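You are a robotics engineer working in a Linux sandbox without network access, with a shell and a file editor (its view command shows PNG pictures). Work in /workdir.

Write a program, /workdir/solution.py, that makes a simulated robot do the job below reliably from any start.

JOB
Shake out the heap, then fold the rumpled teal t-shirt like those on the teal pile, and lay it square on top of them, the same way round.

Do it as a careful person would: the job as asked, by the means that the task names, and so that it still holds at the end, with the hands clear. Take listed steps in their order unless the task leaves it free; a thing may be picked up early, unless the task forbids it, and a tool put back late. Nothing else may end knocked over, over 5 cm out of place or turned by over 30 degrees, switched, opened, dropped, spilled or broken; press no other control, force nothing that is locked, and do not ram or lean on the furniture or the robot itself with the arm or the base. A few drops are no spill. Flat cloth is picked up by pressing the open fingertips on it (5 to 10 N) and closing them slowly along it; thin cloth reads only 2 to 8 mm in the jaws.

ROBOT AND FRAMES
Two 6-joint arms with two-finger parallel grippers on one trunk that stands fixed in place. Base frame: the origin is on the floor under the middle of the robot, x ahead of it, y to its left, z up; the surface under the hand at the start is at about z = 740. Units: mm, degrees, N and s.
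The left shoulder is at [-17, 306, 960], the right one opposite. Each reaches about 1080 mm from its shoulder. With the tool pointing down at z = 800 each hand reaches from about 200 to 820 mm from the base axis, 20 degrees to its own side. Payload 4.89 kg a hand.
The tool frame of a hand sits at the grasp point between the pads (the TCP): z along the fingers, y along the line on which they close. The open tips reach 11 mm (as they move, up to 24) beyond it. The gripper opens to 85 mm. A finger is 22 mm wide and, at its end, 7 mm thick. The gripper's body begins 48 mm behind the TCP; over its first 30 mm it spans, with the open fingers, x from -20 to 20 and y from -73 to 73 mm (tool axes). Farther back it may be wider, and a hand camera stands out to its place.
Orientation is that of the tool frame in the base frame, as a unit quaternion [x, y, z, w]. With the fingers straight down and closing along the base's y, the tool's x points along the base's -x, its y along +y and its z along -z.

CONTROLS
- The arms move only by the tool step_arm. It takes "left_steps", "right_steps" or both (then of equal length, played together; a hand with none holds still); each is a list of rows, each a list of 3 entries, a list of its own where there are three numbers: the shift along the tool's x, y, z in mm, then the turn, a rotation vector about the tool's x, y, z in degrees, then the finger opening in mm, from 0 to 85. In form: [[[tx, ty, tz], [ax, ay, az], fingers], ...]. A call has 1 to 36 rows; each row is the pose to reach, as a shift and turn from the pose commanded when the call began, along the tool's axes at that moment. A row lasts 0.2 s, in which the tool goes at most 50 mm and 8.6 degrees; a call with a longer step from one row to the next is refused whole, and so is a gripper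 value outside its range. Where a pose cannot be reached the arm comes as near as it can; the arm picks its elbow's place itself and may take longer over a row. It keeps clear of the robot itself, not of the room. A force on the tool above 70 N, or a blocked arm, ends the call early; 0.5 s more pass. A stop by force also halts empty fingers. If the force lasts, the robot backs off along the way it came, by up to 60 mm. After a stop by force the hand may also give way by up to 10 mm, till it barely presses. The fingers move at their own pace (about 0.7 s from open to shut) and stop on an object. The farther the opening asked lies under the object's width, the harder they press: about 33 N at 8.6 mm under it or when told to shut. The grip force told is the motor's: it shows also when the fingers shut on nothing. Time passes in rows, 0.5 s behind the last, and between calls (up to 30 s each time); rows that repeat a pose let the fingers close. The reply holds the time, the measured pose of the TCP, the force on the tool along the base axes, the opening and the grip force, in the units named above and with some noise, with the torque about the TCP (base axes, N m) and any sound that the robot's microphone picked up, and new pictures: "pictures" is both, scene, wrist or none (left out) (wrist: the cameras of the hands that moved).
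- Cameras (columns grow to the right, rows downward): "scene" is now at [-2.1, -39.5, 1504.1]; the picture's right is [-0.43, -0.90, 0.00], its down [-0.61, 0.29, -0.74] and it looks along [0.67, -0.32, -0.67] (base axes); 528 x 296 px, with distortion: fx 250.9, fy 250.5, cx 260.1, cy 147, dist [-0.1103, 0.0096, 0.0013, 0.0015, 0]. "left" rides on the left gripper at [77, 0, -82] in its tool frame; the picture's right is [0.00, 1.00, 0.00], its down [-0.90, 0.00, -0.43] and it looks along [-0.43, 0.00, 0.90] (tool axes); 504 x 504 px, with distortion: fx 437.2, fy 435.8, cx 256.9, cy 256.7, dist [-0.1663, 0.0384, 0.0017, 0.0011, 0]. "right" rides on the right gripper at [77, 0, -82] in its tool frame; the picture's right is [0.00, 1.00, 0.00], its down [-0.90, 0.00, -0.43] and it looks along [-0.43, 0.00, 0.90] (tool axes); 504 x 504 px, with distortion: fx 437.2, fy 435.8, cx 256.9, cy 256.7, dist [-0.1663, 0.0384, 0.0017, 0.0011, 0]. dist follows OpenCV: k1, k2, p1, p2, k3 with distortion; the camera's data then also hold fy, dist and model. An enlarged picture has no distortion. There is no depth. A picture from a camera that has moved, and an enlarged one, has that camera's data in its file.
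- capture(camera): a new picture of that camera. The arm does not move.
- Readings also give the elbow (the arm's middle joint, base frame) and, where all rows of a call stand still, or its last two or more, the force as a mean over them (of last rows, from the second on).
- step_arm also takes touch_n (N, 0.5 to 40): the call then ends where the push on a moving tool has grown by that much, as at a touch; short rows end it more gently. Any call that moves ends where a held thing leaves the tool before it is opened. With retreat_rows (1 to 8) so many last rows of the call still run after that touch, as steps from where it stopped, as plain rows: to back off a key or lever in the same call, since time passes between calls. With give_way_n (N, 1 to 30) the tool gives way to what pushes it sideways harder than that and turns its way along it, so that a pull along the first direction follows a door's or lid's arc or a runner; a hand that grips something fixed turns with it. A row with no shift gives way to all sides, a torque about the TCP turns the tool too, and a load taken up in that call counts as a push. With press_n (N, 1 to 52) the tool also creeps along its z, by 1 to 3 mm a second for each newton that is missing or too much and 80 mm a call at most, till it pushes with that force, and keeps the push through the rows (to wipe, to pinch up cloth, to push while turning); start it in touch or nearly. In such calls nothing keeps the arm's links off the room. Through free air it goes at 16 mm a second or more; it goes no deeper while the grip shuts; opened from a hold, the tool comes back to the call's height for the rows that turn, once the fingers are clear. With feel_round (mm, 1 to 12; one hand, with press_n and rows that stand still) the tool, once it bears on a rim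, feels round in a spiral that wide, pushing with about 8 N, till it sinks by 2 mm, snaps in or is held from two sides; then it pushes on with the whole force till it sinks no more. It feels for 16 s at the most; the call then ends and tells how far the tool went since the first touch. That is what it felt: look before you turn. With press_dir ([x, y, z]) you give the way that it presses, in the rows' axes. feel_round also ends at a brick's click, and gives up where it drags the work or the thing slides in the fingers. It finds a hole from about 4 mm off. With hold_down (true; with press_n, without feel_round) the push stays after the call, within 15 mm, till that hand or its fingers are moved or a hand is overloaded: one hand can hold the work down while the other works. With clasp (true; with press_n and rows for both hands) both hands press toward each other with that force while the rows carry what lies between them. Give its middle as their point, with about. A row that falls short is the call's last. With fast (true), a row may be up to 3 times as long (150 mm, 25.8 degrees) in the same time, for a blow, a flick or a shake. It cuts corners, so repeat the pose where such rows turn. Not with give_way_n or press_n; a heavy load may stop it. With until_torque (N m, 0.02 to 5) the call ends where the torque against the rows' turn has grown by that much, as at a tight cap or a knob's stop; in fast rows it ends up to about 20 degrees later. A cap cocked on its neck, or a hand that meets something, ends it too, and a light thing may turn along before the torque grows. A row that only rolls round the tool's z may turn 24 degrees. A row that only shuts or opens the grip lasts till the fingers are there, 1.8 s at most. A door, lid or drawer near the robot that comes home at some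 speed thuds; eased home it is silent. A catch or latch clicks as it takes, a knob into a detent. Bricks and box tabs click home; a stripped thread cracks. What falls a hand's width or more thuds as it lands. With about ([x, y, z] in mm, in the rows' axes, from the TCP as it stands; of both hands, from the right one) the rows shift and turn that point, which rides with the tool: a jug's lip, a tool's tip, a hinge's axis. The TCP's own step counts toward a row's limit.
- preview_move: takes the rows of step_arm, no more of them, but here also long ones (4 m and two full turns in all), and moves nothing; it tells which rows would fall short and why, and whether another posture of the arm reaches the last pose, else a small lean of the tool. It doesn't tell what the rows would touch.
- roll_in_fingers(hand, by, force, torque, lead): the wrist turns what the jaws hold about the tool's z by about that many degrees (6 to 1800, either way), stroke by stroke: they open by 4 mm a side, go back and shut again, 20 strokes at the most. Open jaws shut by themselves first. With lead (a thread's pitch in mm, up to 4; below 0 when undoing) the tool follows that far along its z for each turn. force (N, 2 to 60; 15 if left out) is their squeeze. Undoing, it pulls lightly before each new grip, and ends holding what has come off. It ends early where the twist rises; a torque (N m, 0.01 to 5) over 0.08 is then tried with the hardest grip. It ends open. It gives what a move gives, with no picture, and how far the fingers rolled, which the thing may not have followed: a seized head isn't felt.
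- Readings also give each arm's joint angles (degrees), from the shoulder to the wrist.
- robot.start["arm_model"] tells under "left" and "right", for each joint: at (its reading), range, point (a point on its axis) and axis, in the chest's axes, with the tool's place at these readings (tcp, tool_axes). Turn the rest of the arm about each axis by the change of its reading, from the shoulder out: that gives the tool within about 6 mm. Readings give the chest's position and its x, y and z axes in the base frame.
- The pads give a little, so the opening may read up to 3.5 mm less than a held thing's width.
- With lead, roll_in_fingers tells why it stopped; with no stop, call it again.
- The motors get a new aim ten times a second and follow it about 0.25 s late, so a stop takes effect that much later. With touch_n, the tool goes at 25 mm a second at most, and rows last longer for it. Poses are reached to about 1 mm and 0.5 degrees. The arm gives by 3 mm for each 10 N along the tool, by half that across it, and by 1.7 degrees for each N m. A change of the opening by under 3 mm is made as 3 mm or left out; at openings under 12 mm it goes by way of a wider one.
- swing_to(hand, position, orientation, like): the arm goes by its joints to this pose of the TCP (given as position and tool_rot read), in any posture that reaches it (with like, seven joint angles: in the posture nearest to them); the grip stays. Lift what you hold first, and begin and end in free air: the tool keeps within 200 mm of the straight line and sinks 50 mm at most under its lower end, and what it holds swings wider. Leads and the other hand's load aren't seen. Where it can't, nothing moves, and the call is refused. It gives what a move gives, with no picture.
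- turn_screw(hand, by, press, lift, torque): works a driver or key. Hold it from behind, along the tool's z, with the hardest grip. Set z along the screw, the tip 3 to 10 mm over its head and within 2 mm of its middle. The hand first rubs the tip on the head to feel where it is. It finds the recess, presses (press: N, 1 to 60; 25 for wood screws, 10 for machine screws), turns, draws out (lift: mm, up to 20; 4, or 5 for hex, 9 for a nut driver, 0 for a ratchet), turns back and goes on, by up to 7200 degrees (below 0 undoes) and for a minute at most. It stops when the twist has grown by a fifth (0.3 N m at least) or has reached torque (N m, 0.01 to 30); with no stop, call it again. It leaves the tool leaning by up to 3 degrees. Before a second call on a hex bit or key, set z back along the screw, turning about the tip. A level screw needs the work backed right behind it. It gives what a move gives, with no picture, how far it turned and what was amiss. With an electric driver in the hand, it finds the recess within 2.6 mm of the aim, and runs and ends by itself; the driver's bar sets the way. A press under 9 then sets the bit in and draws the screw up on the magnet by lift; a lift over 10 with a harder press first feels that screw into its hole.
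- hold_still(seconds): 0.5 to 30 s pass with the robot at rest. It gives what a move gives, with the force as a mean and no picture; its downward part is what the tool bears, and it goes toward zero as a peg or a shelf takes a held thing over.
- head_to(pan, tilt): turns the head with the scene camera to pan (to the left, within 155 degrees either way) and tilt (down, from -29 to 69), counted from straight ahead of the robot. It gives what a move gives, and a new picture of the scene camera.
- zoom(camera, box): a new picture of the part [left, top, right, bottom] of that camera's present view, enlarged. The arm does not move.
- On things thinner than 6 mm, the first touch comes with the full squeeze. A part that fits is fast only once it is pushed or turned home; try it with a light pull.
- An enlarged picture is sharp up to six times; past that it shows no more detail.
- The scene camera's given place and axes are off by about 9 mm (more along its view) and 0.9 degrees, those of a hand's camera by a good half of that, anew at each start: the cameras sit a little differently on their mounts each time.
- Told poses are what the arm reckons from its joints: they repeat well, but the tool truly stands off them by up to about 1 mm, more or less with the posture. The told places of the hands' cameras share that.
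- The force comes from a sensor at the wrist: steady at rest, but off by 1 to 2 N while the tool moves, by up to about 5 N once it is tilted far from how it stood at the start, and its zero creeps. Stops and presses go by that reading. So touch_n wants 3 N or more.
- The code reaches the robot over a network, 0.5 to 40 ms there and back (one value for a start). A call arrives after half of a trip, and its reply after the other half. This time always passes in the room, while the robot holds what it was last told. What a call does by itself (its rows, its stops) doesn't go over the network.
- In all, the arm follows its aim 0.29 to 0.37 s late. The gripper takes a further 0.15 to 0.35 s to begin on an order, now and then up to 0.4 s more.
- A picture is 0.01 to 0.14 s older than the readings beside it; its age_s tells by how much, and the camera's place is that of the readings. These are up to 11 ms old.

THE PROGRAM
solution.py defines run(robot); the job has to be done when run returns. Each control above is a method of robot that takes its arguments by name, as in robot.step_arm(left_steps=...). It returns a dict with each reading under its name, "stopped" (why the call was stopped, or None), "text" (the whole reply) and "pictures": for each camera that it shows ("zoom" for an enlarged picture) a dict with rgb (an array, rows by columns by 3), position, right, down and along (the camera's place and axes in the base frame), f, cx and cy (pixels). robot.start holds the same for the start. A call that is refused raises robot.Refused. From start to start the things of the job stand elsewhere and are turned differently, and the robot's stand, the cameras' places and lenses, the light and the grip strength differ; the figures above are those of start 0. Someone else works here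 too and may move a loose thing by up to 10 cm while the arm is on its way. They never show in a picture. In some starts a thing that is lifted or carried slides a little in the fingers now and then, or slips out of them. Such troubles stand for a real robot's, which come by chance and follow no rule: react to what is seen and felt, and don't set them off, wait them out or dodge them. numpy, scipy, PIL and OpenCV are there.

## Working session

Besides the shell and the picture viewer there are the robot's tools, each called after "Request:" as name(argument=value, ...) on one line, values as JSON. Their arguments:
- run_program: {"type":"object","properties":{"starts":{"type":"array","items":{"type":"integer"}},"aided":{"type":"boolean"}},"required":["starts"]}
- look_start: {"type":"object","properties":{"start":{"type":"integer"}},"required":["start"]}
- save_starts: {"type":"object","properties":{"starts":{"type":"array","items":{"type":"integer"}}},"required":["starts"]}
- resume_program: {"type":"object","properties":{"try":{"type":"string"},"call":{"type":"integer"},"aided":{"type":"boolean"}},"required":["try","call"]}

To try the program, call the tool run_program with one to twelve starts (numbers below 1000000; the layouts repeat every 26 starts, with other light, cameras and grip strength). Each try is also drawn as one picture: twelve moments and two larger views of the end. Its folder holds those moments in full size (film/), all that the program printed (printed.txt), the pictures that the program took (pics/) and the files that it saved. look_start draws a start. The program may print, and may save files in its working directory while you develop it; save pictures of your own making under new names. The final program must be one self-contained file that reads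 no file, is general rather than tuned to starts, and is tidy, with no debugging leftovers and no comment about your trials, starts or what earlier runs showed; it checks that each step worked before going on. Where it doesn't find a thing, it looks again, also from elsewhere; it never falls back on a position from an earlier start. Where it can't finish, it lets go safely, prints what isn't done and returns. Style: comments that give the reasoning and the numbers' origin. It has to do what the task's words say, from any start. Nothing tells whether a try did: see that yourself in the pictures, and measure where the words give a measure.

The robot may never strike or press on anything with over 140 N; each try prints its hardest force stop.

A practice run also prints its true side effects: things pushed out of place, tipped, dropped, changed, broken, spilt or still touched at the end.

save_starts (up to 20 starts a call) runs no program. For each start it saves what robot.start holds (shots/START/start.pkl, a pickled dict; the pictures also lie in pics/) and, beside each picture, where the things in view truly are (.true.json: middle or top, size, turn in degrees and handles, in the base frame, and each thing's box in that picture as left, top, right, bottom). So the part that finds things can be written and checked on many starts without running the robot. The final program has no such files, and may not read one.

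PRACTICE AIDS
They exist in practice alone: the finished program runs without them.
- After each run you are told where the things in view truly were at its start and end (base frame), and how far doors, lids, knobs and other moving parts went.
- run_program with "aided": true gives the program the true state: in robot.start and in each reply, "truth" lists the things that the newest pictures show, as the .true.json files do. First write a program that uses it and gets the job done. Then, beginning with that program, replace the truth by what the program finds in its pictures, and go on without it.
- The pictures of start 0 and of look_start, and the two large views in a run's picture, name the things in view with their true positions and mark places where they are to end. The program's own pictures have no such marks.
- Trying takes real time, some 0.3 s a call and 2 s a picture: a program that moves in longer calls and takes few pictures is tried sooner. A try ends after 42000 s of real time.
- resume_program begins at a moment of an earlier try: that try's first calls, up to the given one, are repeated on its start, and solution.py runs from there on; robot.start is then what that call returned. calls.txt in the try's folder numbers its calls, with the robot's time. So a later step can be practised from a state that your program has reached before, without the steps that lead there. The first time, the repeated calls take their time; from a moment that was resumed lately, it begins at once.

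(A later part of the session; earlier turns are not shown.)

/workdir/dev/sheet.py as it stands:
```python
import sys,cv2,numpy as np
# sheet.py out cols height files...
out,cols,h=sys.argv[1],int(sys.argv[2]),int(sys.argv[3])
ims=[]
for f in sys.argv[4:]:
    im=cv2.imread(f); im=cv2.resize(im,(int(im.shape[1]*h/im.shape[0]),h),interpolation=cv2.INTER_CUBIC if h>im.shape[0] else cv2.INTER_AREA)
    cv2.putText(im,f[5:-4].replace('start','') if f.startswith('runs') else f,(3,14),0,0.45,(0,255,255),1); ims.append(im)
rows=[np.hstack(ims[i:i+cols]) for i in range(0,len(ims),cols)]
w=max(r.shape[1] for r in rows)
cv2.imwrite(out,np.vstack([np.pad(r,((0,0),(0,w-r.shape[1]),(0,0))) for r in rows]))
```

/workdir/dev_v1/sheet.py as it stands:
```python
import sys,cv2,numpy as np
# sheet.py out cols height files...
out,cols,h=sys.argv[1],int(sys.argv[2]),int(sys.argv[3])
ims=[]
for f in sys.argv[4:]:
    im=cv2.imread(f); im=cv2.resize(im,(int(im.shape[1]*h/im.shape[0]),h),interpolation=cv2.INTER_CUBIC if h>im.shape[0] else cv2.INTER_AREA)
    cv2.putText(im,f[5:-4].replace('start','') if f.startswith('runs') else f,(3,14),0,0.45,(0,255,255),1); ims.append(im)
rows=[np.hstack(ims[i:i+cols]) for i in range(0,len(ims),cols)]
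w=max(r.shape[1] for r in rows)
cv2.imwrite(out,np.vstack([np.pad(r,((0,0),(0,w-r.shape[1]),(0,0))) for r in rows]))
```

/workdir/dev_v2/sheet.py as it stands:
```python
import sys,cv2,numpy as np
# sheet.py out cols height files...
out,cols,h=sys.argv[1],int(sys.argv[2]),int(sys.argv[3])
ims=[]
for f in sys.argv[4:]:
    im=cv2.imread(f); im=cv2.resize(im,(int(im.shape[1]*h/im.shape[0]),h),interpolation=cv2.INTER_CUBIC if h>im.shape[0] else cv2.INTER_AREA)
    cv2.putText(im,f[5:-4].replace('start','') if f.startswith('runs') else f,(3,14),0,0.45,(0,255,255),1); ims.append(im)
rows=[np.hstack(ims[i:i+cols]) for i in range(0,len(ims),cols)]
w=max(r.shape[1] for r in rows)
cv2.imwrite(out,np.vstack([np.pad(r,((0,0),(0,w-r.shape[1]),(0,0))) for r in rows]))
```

```bash
cd /workdir; cat dev/variants.py; cat dev/p9_debug.py; wc dev/p8_starts.py; head -c 600 dev/p8_starts.py; cat dev/judge.py; cat dev/mock.py
```

```text
S1 = (((70, 80), (135, 140)), ((60, 52), (0, 7)))
S5 = (((80, 90), (155, 175)), ((150, 135), (70, 60), (0, 7)))
S6 = (((70, 80), (140, 150)), ((135, 115), (70, 55), (15, 7)))
S7 = (((60, 70), (115, 125)), ((55, 48), (8, 7)))
FULL = ((650, 260), (745, 430), (745, 385), (640, 335), (360, 30), (310, 5))
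NEAR = ((390, 400), (410, 320), (700, 40), (740, 8))
FAR = ((450, 400), (470, 320), (760, 40), (800, 8))
BACK1 = ((450, 400), (470, 320), (740, 155), (790, 150), (690, 35), (670, 8))
BACK2 = ((450, 400), (470, 320), (740, 125), (800, 120), (730, 30), (715, 8))
VARIANTS = {
 0: dict(lay=FAR, hempath=((520, 60), (340, 60), (300, 5)), spath=(S1, S1)),
 1: dict(lay=FAR, hempath=((570, 130), (380, 120), (300, 5)), spath=(S5, S1), psweep=25),
 2: dict(lay=FAR, hempath=((620, 210), (440, 190), (330, 30), (300, 5)), spath=(S6, S6), creases=(88, 84)),
 3: dict(lay=FAR, hempath=((730, 290), (560, 290), (350, 30), (305, 5)), spath=(S5, S7), nearscale=0.75),
 6: dict(lay=NEAR, hempath=((650, 240), (740, 340), (600, 320), (360, 30), (310, 5)), spath=(S1, S1), creases=(80, 80), pwiden=3),
 8: dict(lay=NEAR, hempath=((650, 260), (745, 380), (640, 345), (360, 30), (310, 5)), spath=(S5, S6), creases=(80, 84), plift=0.35),
 9: dict(lay=BACK1, hempath=((500, 50), (340, 50), (310, 5)), spath=(S1, S1), nearscale=0.75, ph=34),
 10: dict(lay=BACK1, hempath=((540, 150), (400, 140), (310, 5)), spath=(S7, S7), creases=(82, 80), pjaw=48),
 11: dict(lay=BACK2, hempath=((520, 90), (360, 90), (310, 5)), spath=(S6, S1), psweep=25, ph=34, pfirm=False),
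 13: dict(lay=BACK2, hempath=((620, 220), (450, 200), (330, 30), (310, 5)), spath=(S1, S7), sweep=0, creases=(84, 78)),
 14: dict(lay=FAR, hempath=((700, 250), (770, 340), (560, 300), (350, 30), (305, 5)), spath=(S6, S6), nearscale=0.75, creases=(84, 80), firm=True),
 15: dict(lay=NEAR, hempath=FULL, spath=(S5, S1), creases=(84, 80), span0=440),
}


import time, pickle, traceback
T0 = time.time()
V = {}
LOG = []
np.set_printoptions(precision=1, suppress=True, linewidth=200)
def note(*a):
    print(*[round(float(x), 1) if isinstance(x, (float, np.floating)) else x for x in a])
def truth_of(r):
    for t in r.get('truth', []):
        if t['name'] == 'teal t-shirt': return t
def state(job, tag):
    r = job.arms.reply
    print('[%s] real %d t %.0f' % (tag, time.time() - T0, r['t']), *['%s z%.1f F%.1f o%.1f g%.0f' % (h[0].upper(), r[h + '_position'][2], r[h + '_ft_force'][2], r[h + '_opening'], r[h + '_grasp_force']) for h in HANDS])
    t = truth_of(r)
    if t and tag in ('laid out', 'strip', 'packet', 'end'): print('    truth', {k: (np.array(v, int).tolist() if k in ('own_corners', 'corners', 'neck', 'centre') else v) for k, v in t.items() if k not in ('name', 'box')})
NV = [0]
def pile_truth(job):
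    r = job.arms.reply
    print('    piles', [(t['name'], t['centre'], t.get('yaw')) for t in r.get('truth', []) if t['name'] != 'teal t-shirt'])
def debug_view(job, shape, xy, hands=None, z=None):
    NV[0] += 1
    cams = [job.hand_camera(h) for h in (hands or HANDS) if h in job.arms.reply['pictures']]
    xs = np.arange(xy[0] + 270, xy[0] - 270, -1.); ys = np.arange(xy[1] + 290, xy[1] - 290, -1.)
    Y, X = np.meshgrid(ys, xs); G = np.dstack([X, Y, np.full_like(X, z or job.table + 3)])
    im = np.zeros(G.shape, np.uint8); best = np.zeros(X.shape)
    for c in cams:
        u, v = c.pixels(G); st = 1 / np.linalg.norm(G - c.place, axis=2)
        use = (u > 0) & (u < 503) & (v > 0) & (v < c.rows) & (st > best)
        im[use] = cv2.remap(c.rgb, u, v, cv2.INTER_LINEAR)[use]; best[use] = st[use]
    im = cv2.convertScaleAbs(im[:, :, ::-1], alpha=1.4)
    if shape is not None:
        for p in shape.outline[::4]:
            cv2.circle(im, (int(round(ys[0] - p[1])), int(round(xs[0] - p[0]))), 0, (0, 255, 255))
        pickle.dump((shape.outline, shape.print, shape.whole), open('shape%02d.pkl' % NV[0], 'wb'))
    cv2.imwrite('top%02d.png' % NV[0], im)
def debug_hands(job):
    NV[0] += 1
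    cv2.imwrite('hands%02d.png' % NV[0], np.hstack([job.arms.reply['pictures'][h]['rgb'] for h in HANDS])[:, :, ::-1])
def debug_scene(job, p=None, R=100):
    NV[0] += 1
    if p is None:
        p = np.mean([job.arms.pose[h].tip for h in V.get('hands', HANDS)], axis=0); p[2] = max(760, p[2] - 130) if p[2] < 1080 or job.arms.pose['left'].jaw == 0 else 745
    c = Camera(dict(position=[-4, 0, 1492], right=[0, -1, 0], down=[-.766, 0, -.643], along=[.643, 0, -.766], f=251, cx=260, cy=147, rgb=np.zeros((296, 528, 3)), dist=[-.11, .01, 0, 0, 0]))
    u, v = [float(x) for x in c.pixels(p)]
    H = int(R * .7); u = np.clip(u, R, 528 - R); v = np.clip(v, H, 296 - H)
    r = job.robot.zoom(camera='scene', box=[int(u - R), int(v - H), int(u + R), int(v + H)])
    cv2.imwrite('side%02d.png' % NV[0], r['pictures']['zoom']['rgb'][:, :, ::-1])
def start_no(robot):
    return STARTS.get(tuple(robot.start['head pan, tilt']))
def run(robot):
    k = start_no(robot); V.update(VARIANTS.get(k, {})); print('start', k, V)
    job = Job(robot)
    try:
        job.do()
    except Exception:
        print(traceback.format_exc()[-500:], job.arms.reply['text'][:600]); state(job, 'end')
    for _ in range(40): print(' ' * 100)
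  1  86 532 dev/p8_starts.py
STARTS = {(-25.3, 42.4): 0, (-19.9, 46.5): 1, (-33.0, 44.7): 2, (-30.6, 43.5): 3, (-31.3, 42.5): 4, (-31.2, 46.5): 5, (-21.0, 42.5): 6, (-33.2, 42.6): 7, (-24.2, 41.9): 8, (-24.8, 42.2): 9, (-22.0, 41.6): 10, (-25.8, 42.4): 11, (-27.3, 42.2): 12, (-25.2, 42.8): 13, (-28.6, 43.5): 14, (-28.4, 41.5): 15, (-32.0, 42.2): 16, (-28.6, 43.3): 17, (-20.9, 42.1): 18, (-32.2, 42.8): 19, (-32.9, 43.4): 20, (-24.7, 43.7): 21, (-31.1, 44.8): 22, (-29.9, 42.4): 23, (-27.0, 43.4): 24, (-30.1, 42.4): 25, (-22.8, 42.7): 26, (-22.9, 44.0): 27}
import sys,re,json,ast,glob,pickle,numpy as np,cv2
exec(open('/workdir/dev/p1_vision.py').read())
np.set_printoptions(precision=0,suppress=True,linewidth=200)
for d in sys.argv[1:]:
    k=int(d.rstrip('/').split('start')[1]); L=open(d+'/printed.txt').read().split('\n')
    T=json.load(open(f'/workdir/shots/{k%26}/pics/000_scene.true.json'))['things'][1]
    f=Frame(T['centre'][:2],unit(T['yaw']+90))
    tr=[(L[i-1][:7],ast.literal_eval(l.split('truth',1)[1].strip())) for i,l in enumerate(L) if l.startswith('    truth')]
    if not tr: continue
    t=tr[-1][1]; c=f.of(np.array(t['corners'])[:,:2]); 
    if np.abs(c).max()>250: print(k,'not on pile'); continue
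    g=lambda a,b:c[np.argmax(a*c[:,0]+b*c[:,1])]
    FL,FR,NL,NR=g(1,1),g(1,-1),g(-1,1),g(-1,-1)
    sh=sorted(glob.glob(d+'/shape*.pkl')); o=pickle.load(open(sh[-1],'rb'))[0]; p=f.of(o)
    prof=[np.ptp(p[np.abs(p[:,0]-s)<3,1]) for s in (-90,-45,0,45,75)]
    r=cv2.minAreaRect(o.astype(np.float32))[1]
    so=pickle.load(open(sh[-2],'rb')); ob=Oblong(Shape(*so),np.array([1.,0])); q=ob.frame.of(so[0])
    sp=[np.ptp(q[np.abs(q[:,0]-s)<3,1]) for s in (-195,-110,-10,60,120,170)]
    print('%2d'%k,'FL',FL,'FR',FR,'NL',NL,'NR',NR,'far w %.0f near w %.0f'%(FL[1]-FR[1],NL[1]-NR[1]),'neck',f.of(t['neck'][:2]),'top',t['top_z'],'| strip',np.array(sp),'stack',np.array(prof),'rect',np.array(sorted(r)),'fill %.2f'%(cv2.contourArea(o.astype(np.float32))/np.prod(r)))
"""Kinematic stand-in for the robot with a scripted flat shirt: only to catch coding errors."""
import sys,os,pickle,json,numpy as np,cv2,importlib.util
from scipy.spatial.transform import Rotation as Rot
sp=importlib.util.spec_from_file_location('sol',sys.argv[1]); S=importlib.util.module_from_spec(sp); sp.loader.exec_module(S)
class Refused(Exception): pass
half=[(0,160),(255,160),(250,205),(325,240),(385,130),(408,60),(428,50)]
FLAT=np.array(half+[(s,-w) for s,w in half[::-1]],float)
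HEAP=np.array([(36,-123),(101,-70),(85,-50),(100,-20),(110,20),(90,55),(42,77),(-60,106),(-72,75),(-95,64),(-85,40),(-100,10),(-72,-30),(-55,-80),(-27,-98),(5,-92)],float)
class Robot:
    Refused=Refused
    def __init__(s,k):
        s.start=pickle.load(open(f'/workdir/shots/{k}/start.pkl','rb')); s.t=0; s.n=0
        T=json.load(open(f'/workdir/shots/{k}/pics/000_scene.true.json'))['things']
        s.pile=T[1]; c=np.array(T[0]['centre'][:2]); th=S.bearing(np.array(T[0]['neck'][:2])-c)+22
        s.poly=c+HEAP@Rot.from_euler('z',th,degrees=True).as_matrix()[:2,:2].T
        s.p={h:np.array(s.start[h+'_position']) for h in S.HANDS}; s.r={h:Rot.from_quat(s.start[h+'_tool_rot']) for h in S.HANDS}; s.j={h:85 for h in S.HANDS}
        s.stage=0
        s.fing={h:s.start['pictures'][h]['rgb'] for h in S.HANDS}
    def render(s,c,hand=None):
        H,W=(504,504) if hand else (296,528)
        im=np.full((H,W,3),(135,130,132),np.uint8); cam=S.Camera(dict(c,rgb=im))
        def fill(P,z,col):
            P=np.concatenate([np.linspace(a,b,30) for a,b in zip(P,np.roll(P,-1,0))]); u,v=cam.pixels(np.c_[P,np.full(len(P),z)]); ok=u!=-9
            if ok.sum()>3: cv2.fillPoly(im,[(np.c_[u,v][ok]*16).astype(np.int32)],col,cv2.LINE_AA,4)
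        if s.poly is not None: fill(s.poly,743,(40,105,110))
        if s.poly is not None and s.stage>1: fill(np.array([(530,s.y-55),(545,s.y-55),(545,s.y+55),(530,s.y+55)]),743,(200,195,170))
        f=S.Frame(s.pile['centre'][:2],S.unit(s.pile['yaw']+90))
        fill(np.array([f.at(*q) for q in [(-114,-94),(88,-94),(114,-50),(114,50),(88,94),(-114,94)]]),788,(40,105,110))
        for q in ([(-62,-55),(-50,-55),(-50,55),(-62,55)],[(-35,-10),(15,-25),(15,25),(-35,10)]): fill(np.array([f.at(*x) for x in q]),788,(200,195,170))
        if hand:
            for x in ([(60,335),(88,335),(100,385),(50,503),(0,503),(0,420)],[(454,335),(426,335),(414,385),(464,503),(503,503),(503,420)]): cv2.fillPoly(im,[np.array(x)],(20,20,20))
        return dict(c,rgb=im)
    def hcam(s,h):
        r=s.r[h]; return s.render(dict(position=s.p[h]+r.apply([77,0,-82]),right=r.apply([0,1,0]),down=r.apply([-.903,0,-.43]),along=r.apply([-.43,0,.903]),f=437.2,fy=435.8,cx=256.9,cy=256.7,dist=[-.1663,.0384,.0017,.0011,0]),h)
    def rep(s,pics={}):
        d=dict(t=s.t,stopped=None,text='',pictures=pics)
        for h in S.HANDS: d.update({h+'_position':s.p[h].tolist(),h+'_tool_rot':s.r[h].as_quat().tolist(),h+'_opening':max(4,s.j[h]),h+'_ft_force':[0,0,0],h+'_grasp_force':30})
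        return d
    def head_to(s,pan,tilt): return s.rep()
    def hold_still(s,seconds): return s.rep()
    def preview_move(s,**k): return dict(text='every row is in reach',stopped=None)
    def capture(s,camera): return s.rep({camera:s.hcam(camera) if camera!='scene' else s.zoom('scene',[0,0,528,296])['pictures']['zoom']})
    def zoom(s,camera,box):
        k=528/(box[2]-box[0])*.95
        return s.rep({'zoom':s.render(dict(position=[-4,0,1492],right=[0,-1,0],down=[-.766,0,-.643],along=[.643,0,-.766],f=251*k,cx=264+(260-(box[0]+box[2])/2)*k,cy=148+(147-(box[1]+box[3])/2)*k))})
    def release(s):
        s.stage+=1; y=(s.p['left'][1]+s.p['right'][1])/2
        if s.stage==1: s.poly=np.array([(465,y+160),(465,y-160),(690,y-160),(700,y-205),(745,y-255),(750,y-160),(750,y+160),(745,y+255),(700,y+205),(690,y+160)])
        if s.stage==2: s.y=y; s.poly=np.c_[283+FLAT[:,0],y+FLAT[:,1]]
        if s.stage in (3,4):
            if y>s.y: s.poly[:,1]=np.minimum(s.poly[:,1],s.y+94)
            else: s.poly[:,1]=np.maximum(s.poly[:,1],s.y-94)
        if s.stage==5: s.poly=None
    def step_arm(s,pictures=None,fast=False,touch_n=None,press_n=None,**k):
        rel=False; st=None
        for h in S.HANDS:
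            rows=k.get(h+'_steps')
            if not rows: continue
            assert len(rows)<=36; json.dumps(rows)
            if touch_n and len(rows)>3: rows=rows[:len(rows)*2//3]; st='force changed by as much as was asked'
            p0,r0=s.p[h],s.r[h]
            for t,a,j in rows:
                p,r=p0+r0.apply(t),r0*Rot.from_rotvec(a,degrees=True); m=3 if fast else 1
                assert np.linalg.norm(p-s.p[h])<=50*m and np.degrees((s.r[h].inv()*r).magnitude())<=8.6*m and 0<=j<=85,(h,np.linalg.norm(p-s.p[h]),np.degrees((s.r[h].inv()*r).magnitude()))
                rel|=s.j[h]==0 and j>0; s.p[h],s.r[h],s.j[h]=p,r,j
                z=r.apply([0,0,1]); lean=np.degrees(np.arccos(np.clip(-z[2],-1,1)))*S.unit(S.bearing(z)); P=S.Pose(p+24*z,0,lean)
                e=S.wrist_point(h,P)
                if np.linalg.norm(e-S.SHOULDER[h])>815 or e[1]>528 or np.hypot(*(p-242*z-S.SHOULDER[h])[:2])<245: print('   MOCK reach/wall',h,p.round(),np.linalg.norm(e-S.SHOULDER[h]).round(),e.round())
            n=len(rows)
        s.t+=.2*n+.5
        if rel: s.release()
        r=s.rep({h:s.hcam(h) for h in S.HANDS if pictures and k.get(h+'_steps')}); r['stopped']=st
        return r
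os.makedirs('/tmp/mock',exist_ok=True); os.chdir('/tmp/mock')
for k in sys.argv[2:]:
    getattr(S,'V',{}).clear(); getattr(S,'NV',[0])[0]=0; S.run(Robot(int(k)))
```

```bash
cd /workdir; ls runs/011_start2 runs/011_start2/film | head -60; grep -v '^ *$' runs/011_start2/printed.txt | cut -c1-330; python3 dev/judge.py runs/011_start*; cat shots/2/pics/000_scene.true.json
```

```text
runs/011_start2:
calls.txt
film
film.png
pics
printed.txt
shape01.pkl
shape02.pkl
shape03.pkl
shape04.pkl
shape05.pkl
shape06.pkl
shape08.pkl
side07.png
side09.png
solution.py
top01.png
top02.png
top03.png
top04.png
top05.png
top06.png
top08.png

runs/011_start2/film:
00_0s.png
01_7s.png
02_27s.png
03_42s.png
04_58s.png
05_74s.png
06_96s.png
07_111s.png
08_132s.png
09_149s.png
10_179s.png
11_192s.png
start 2 {'lay': ((450, 400), (470, 320), (760, 40), (800, 8)), 'hempath': ((620, 210), (440, 190), (330, 30), (300, 5)), 'spath': ((((70, 80), (140, 150)), ((135, 115), (70, 55), (15, 7))), (((70, 80), (140, 150)), ((135, 115), (70, 55), (15, 7)))), 'creases': (88, 84)}
calibrate 4 3.8 [   5.4    2.3   -5.3   -0.     0.2   -0.    -0.5   -1.    -2.7   -0.2    0.3   -0.   389.8 -295.8  779.1]
pile 181 x 229 mm at (409, -311), turned 6.4, taper 31, overhang 5, fill 0.93 779.1 print [-24.5   3.2] [-67.3 -48.5  22.3  57.1]
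corner left [ 620. -276.] [0.8 1.9]
corner right [ 701. -510.] [-3.   4.2]
[pinched 24] real 474 t 34 L z765.6 F6.2 o3.5 g4 R z766.6 F5.9 o2.3 g31
[bitten] real 664 t 37 L z765.9 F3.0 o2.3 g31 R z766.6 F5.9 o2.3 g31
span 510.0 pull 2.5 None
[taut] real 1227 t 47 L z1202.2 F-0.3 o2.3 g32 R z1202.8 F-0.9 o2.3 g31
[laid out] real 1540 t 58 L z1112.7 F0.4 o24.6 g0 R z1112.9 F-0.2 o24.6 g0
    truth {'centre': [728, 73, 746], 'corners': [[834, 309, 745], [548, 246, 742], [525, -71, 751], [807, -174, 747]], 'top_z': 773.0, 'own_corners': [[548, 246, 742], [525, -71, 751], [805, -161, 741], [832, 287, 748]], 'lies_open': 0.7, 'neck': [725, 72, 742]}
take left [564. 215. 740.] [ 0. -0.] [1. 0.] 1.3
take right [545. -40. 740.] [ 0. -0.] [-1. -1.] 1.1
[pinched 36] real 1793 t 69 L z766.3 F5.9 o3.9 g11 R z766.4 F6.5 o6.2 g4
[laid out] real 1967 t 77 L z1113.7 F-0.1 o24.2 g0 R z1113.1 F-0.6 o24.6 g0
    truth {'centre': [497, 104, 746], 'corners': [[597, 334, 742], [280, 262, 742], [282, -44, 745], [600, -138, 754]], 'top_z': 773.0, 'own_corners': [[280, 262, 742], [290, -39, 742], [610, -127, 756], [588, 320, 744]], 'lies_open': 0.82, 'neck': [583, 111, 742]}
spread 311 x 373 mm, sleeves 22 and 137, collar 152 wide and 59 aside, area 1230, print 2894 [281.7 104.9] 10.2 print [279.5 -41.6]
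take left [298. 232. 740.] [0. 0.] [ 1. -1.] 1.4
take right [300. -12. 740.] [0. 0.] [ 0. -2.] 1.5
[pinched 36] real 2089 t 85 L z766.6 F4.1 o3.1 g31 R z767.0 F6.0 o0.0 g25
[pinched 42] real 2454 t 96 L z767.3 F2.3 o3.1 g30 R z766.3 F10.7 o4.3 g9
[laid out] real 2732 t 107 L z1113.5 F-0.1 o24.6 g0 R z1115.8 F-0.4 o24.6 g0
    truth {'centre': [513, 101, 745], 'corners': [[616, -132, 756], [603, 329, 747], [290, 259, 742], [290, -29, 749]], 'top_z': 763.0, 'own_corners': [[290, 259, 742], [296, -27, 742], [624, -125, 755], [597, 315, 750]], 'lies_open': 0.93, 'neck': [710, 100, 742]}
spread 311 x 438 mm, sleeves 79 and 82, collar 140 wide and -6 aside, area 1388, print 3560 [287.6 108.2] -1.0 print [294.3   3.5]
take left [303. 196. 740.] [ 0. -0.] [ 0. -1.] 1.8
take right [676. 185. 740.] [ 0. -0.] [0. 2.] 6.1
[pinched 30] real 2995 t 118 L z766.5 F5.8 o3.9 g10 R z766.3 F6.3 o3.9 g10
[turned] real 3124 t 122 L z771.2 F2.9 o3.9 g10 R z769.9 F1.2 o3.9 g10
first fold [84.8 89.9 94.9] max 94.3 other side [-145.3 -150.1] print [296.    5.5] collar [435.1   8.1]
take right [307.  34. 740.] [ 0. -0.] [-2. -2.] 2.3
take left [683.  26. 740.] [ 0. -0.] [1. 1.] 4.1
[pinched 30] real 3367 t 139 L z766.5 F5.9 o3.1 g9 R z766.6 F5.5 o3.5 g6
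[turned] real 3449 t 143 L z769.7 F2.5 o3.1 g9 R z770.2 F2.1 o3.9 g6
strip 147 x 432 mm at (502, 114), turned -0.5, taper -18, overhang 16, fill 0.99 [214.3  -2. ] collar [216.9  -9.1]
[strip] real 3496 t 149 L z1112.4 F0.4 o24.6 g0 R z1112.3 F-0.4 o24.2 g0
    truth {'centre': [516, 109, 751], 'corners': [[724, 151, 742], [289, 195, 745], [293, 34, 750], [698, 24, 755]], 'top_z': 778.0, 'own_corners': [[288, 149, 742], [299, 105, 742], [642, 101, 746], [608, 87, 745]], 'lies_open': 0.43, 'neck': [713, 106, 751]}
take left [493. 180. 740.] [0. 0.] [-1.  0.] 1.5
take right [492.  48. 740.] [0. 0.] [2. 1.] 1.6
[pinched 56] real 3642 t 159 L z766.3 F5.5 o3.1 g31 R z768.2 F6.3 o8.6 g3
[bitten] real 3783 t 166 L z766.3 F5.9 o3.1 g31 R z769.5 F0.5 o5.9 g11
[pinched 62] real 3934 t 174 L z766.3 F5.8 o3.9 g31 R z769.5 F0.7 o5.9 g11
[laid] real 4105 t 184 L z830.3 F1.0 o3.9 g31 R z830.5 F-0.3 o5.9 g11
stack 186 x 229 mm at (415, -304), turned 10.8, taper 82, overhang 16, fill 0.92 extent [-107.7  -96.2] [125.9 114.5] collar [122.3   7.8] camera [ 0.8 -8.4]
[end] real 4156 t 192 L z1073.6 F1.2 o85.0 g0 R z1123.5 F-0.4 o84.6 g0
    truth {'centre': [408, -307, 802], 'corners': [[520, -396, 800], [487, -195, 800], [300, -246, 805], [321, -399, 810]], 'top_z': 828.0, 'own_corners': [[483, -220, 795], [496, -342, 796], [473, -260, 800], [464, -328, 798]], 'lies_open': 0.28, 'neck': [518, -290, 789]}
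 0 FL [ 92. 100.] FR [  96. -108.] NL [-107.   88.] NR [-111.  -78.] far w 208 near w 165 neck [116.  -3.] top 827.0 | strip [173. 178. 176. 175. 184. 180.] stack [172. 182. 195. 211. 211.] rect [212. 239.] fill 0.85
 1 FL [82. 91.] FR [  80. -120.] NL [-106.   92.] NR [-117.  -81.] far w 210 near w 173 neck [100. -15.] top 825.0 | strip [174. 178. 174. 173. 182. 182.] stack [176. 182. 199. 213. 215.] rect [219. 224.] fill 0.83
10 not on pile
11 FL [88. 99.] FR [  89. -113.] NL [-101.   81.] NR [-107.  -78.] far w 212 near w 159 neck [103.  -4.] top 828.0 | strip [160. 165. 161. 168. 176. 176.] stack [164. 180. 199. 212. 208.] rect [216. 225.] fill 0.83
13 FL [ 74. 106.] FR [108. -67.] NL [-107.   82.] NR [-103.  -87.] far w 173 near w 169 neck [104.  14.] top 830.0 | strip [184. 176. 168. 165. 168. 152.] stack [172. 183. 196. 204. 205.] rect [206. 231.] fill 0.84
14 FL [101.  88.] FR [105. -86.] NL [-101.   69.] NR [-95. -76.] far w 175 near w 145 neck [108.   1.] top 829.0 | strip [163. 157. 145. 140. 158. 152.] stack [157. 163. 182. 194. 195.] rect [199. 224.] fill 0.84
15 FL [ 80. 119.] FR [106. -93.] NL [-102.   80.] NR [-101.  -81.] far w 211 near w 161 neck [113.   5.] top 829.0 | strip [173. 169. 163. 162. 170. 172.] stack [161. 175. 199. 211. 218.] rect [217. 231.] fill 0.82
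 2 FL [ 87. 104.] FR [ 96. -99.] NL [-104.   76.] NR [-102.  -78.] far w 204 near w 154 neck [107.   6.] top 828.0 | strip [161. 150. 149. 138. 147. 157.] stack [156. 169. 187. 203. 201.] rect [213. 229.] fill 0.80
 3 FL [ 87. 104.] FR [ 105. -110.] NL [-97.  84.] NR [-107.  -81.] far w 213 near w 166 neck [118. -29.] top 831.0 | strip [170. 175. 175. 176. 184. 189.] stack [173. 183. 192. 206. 210.] rect [214. 235.] fill 0.84
 6 FL [ 98. 120.] FR [107. -79.] NL [-105.   77.] NR [-109.  -84.] far w 199 near w 161 neck [98.  5.] top 826.0 | strip [202. 163. 154. 153. 160. 161.] stack [162. 175. 191. 204. 208.] rect [210. 229.] fill 0.82
 8 FL [96. 99.] FR [102. -95.] NL [-97.  76.] NR [-105.  -75.] far w 194 near w 150 neck [109. -16.] top 830.0 | strip [161. 155. 152. 153. 162. 168.] stack [156. 166. 185. 203. 202.] rect [206. 228.] fill 0.83
9 not on pile
{"time_s": 0.0, "things": [{"name": "teal t-shirt", "centre": [672.0, -384.0, 772.0], "corners": [[761.0, -446.0, 742.0], [619.0, -274.0, 743.0], [581.0, -317.0, 744.0], [698.0, -509.0, 748.0]], "top_z": 851.0, "own_corners": [[593.0, -375.0, 741.0], [665.0, -380.0, 741.0], [703.0, -490.0, 741.0], [631.0, -299.0, 741.0]], "lies_open": 0.21, "neck": [750.0, -422.0, 745.0], "box": [211, 120, 262, 169]}, {"name": "folded teal t-shirt", "centre": [413.0, -309.0, 777.0], "size": [189.0, 229.0, 21.0], "yaw": -83.0, "tilt": 0, "foot_top_z": [767.0, 788.0], "box": [213, 168, 297, 238]}, {"name": "folded teal t-shirt", "centre": [415.0, -313.0, 756.0], "size": [189.0, 229.0, 21.0], "yaw": -86.0, "tilt": 0, "foot_top_z": [744.0, 768.0], "box": [230, 209, 298, 242]}, {"name": "shirt board", "centre": [412.0, -314.0, 743.0], "size": [240.0, 280.0, 6.0], "yaw": -85.0, "tilt": 0, "foot_top_z": [740.0, 746.0], "box": [200, 160, 314, 261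]}]}
```

```bash
cd /workdir; python3 dev/sheet.py view/a.png 4 440 runs/011_start2/top0[2-8].png runs/011_start2/side0*.png runs/011_start1/top0[5-8].png; ls runs/011_start1
```

```text
calls.txt
film
film.png
pics
printed.txt
shape01.pkl
shape02.pkl
shape03.pkl
shape04.pkl
shape05.pkl
shape06.pkl
shape08.pkl
side07.png
side09.png
solution.py
top01.png
top02.png
top03.png
top04.png
top05.png
top06.png
top08.png
```

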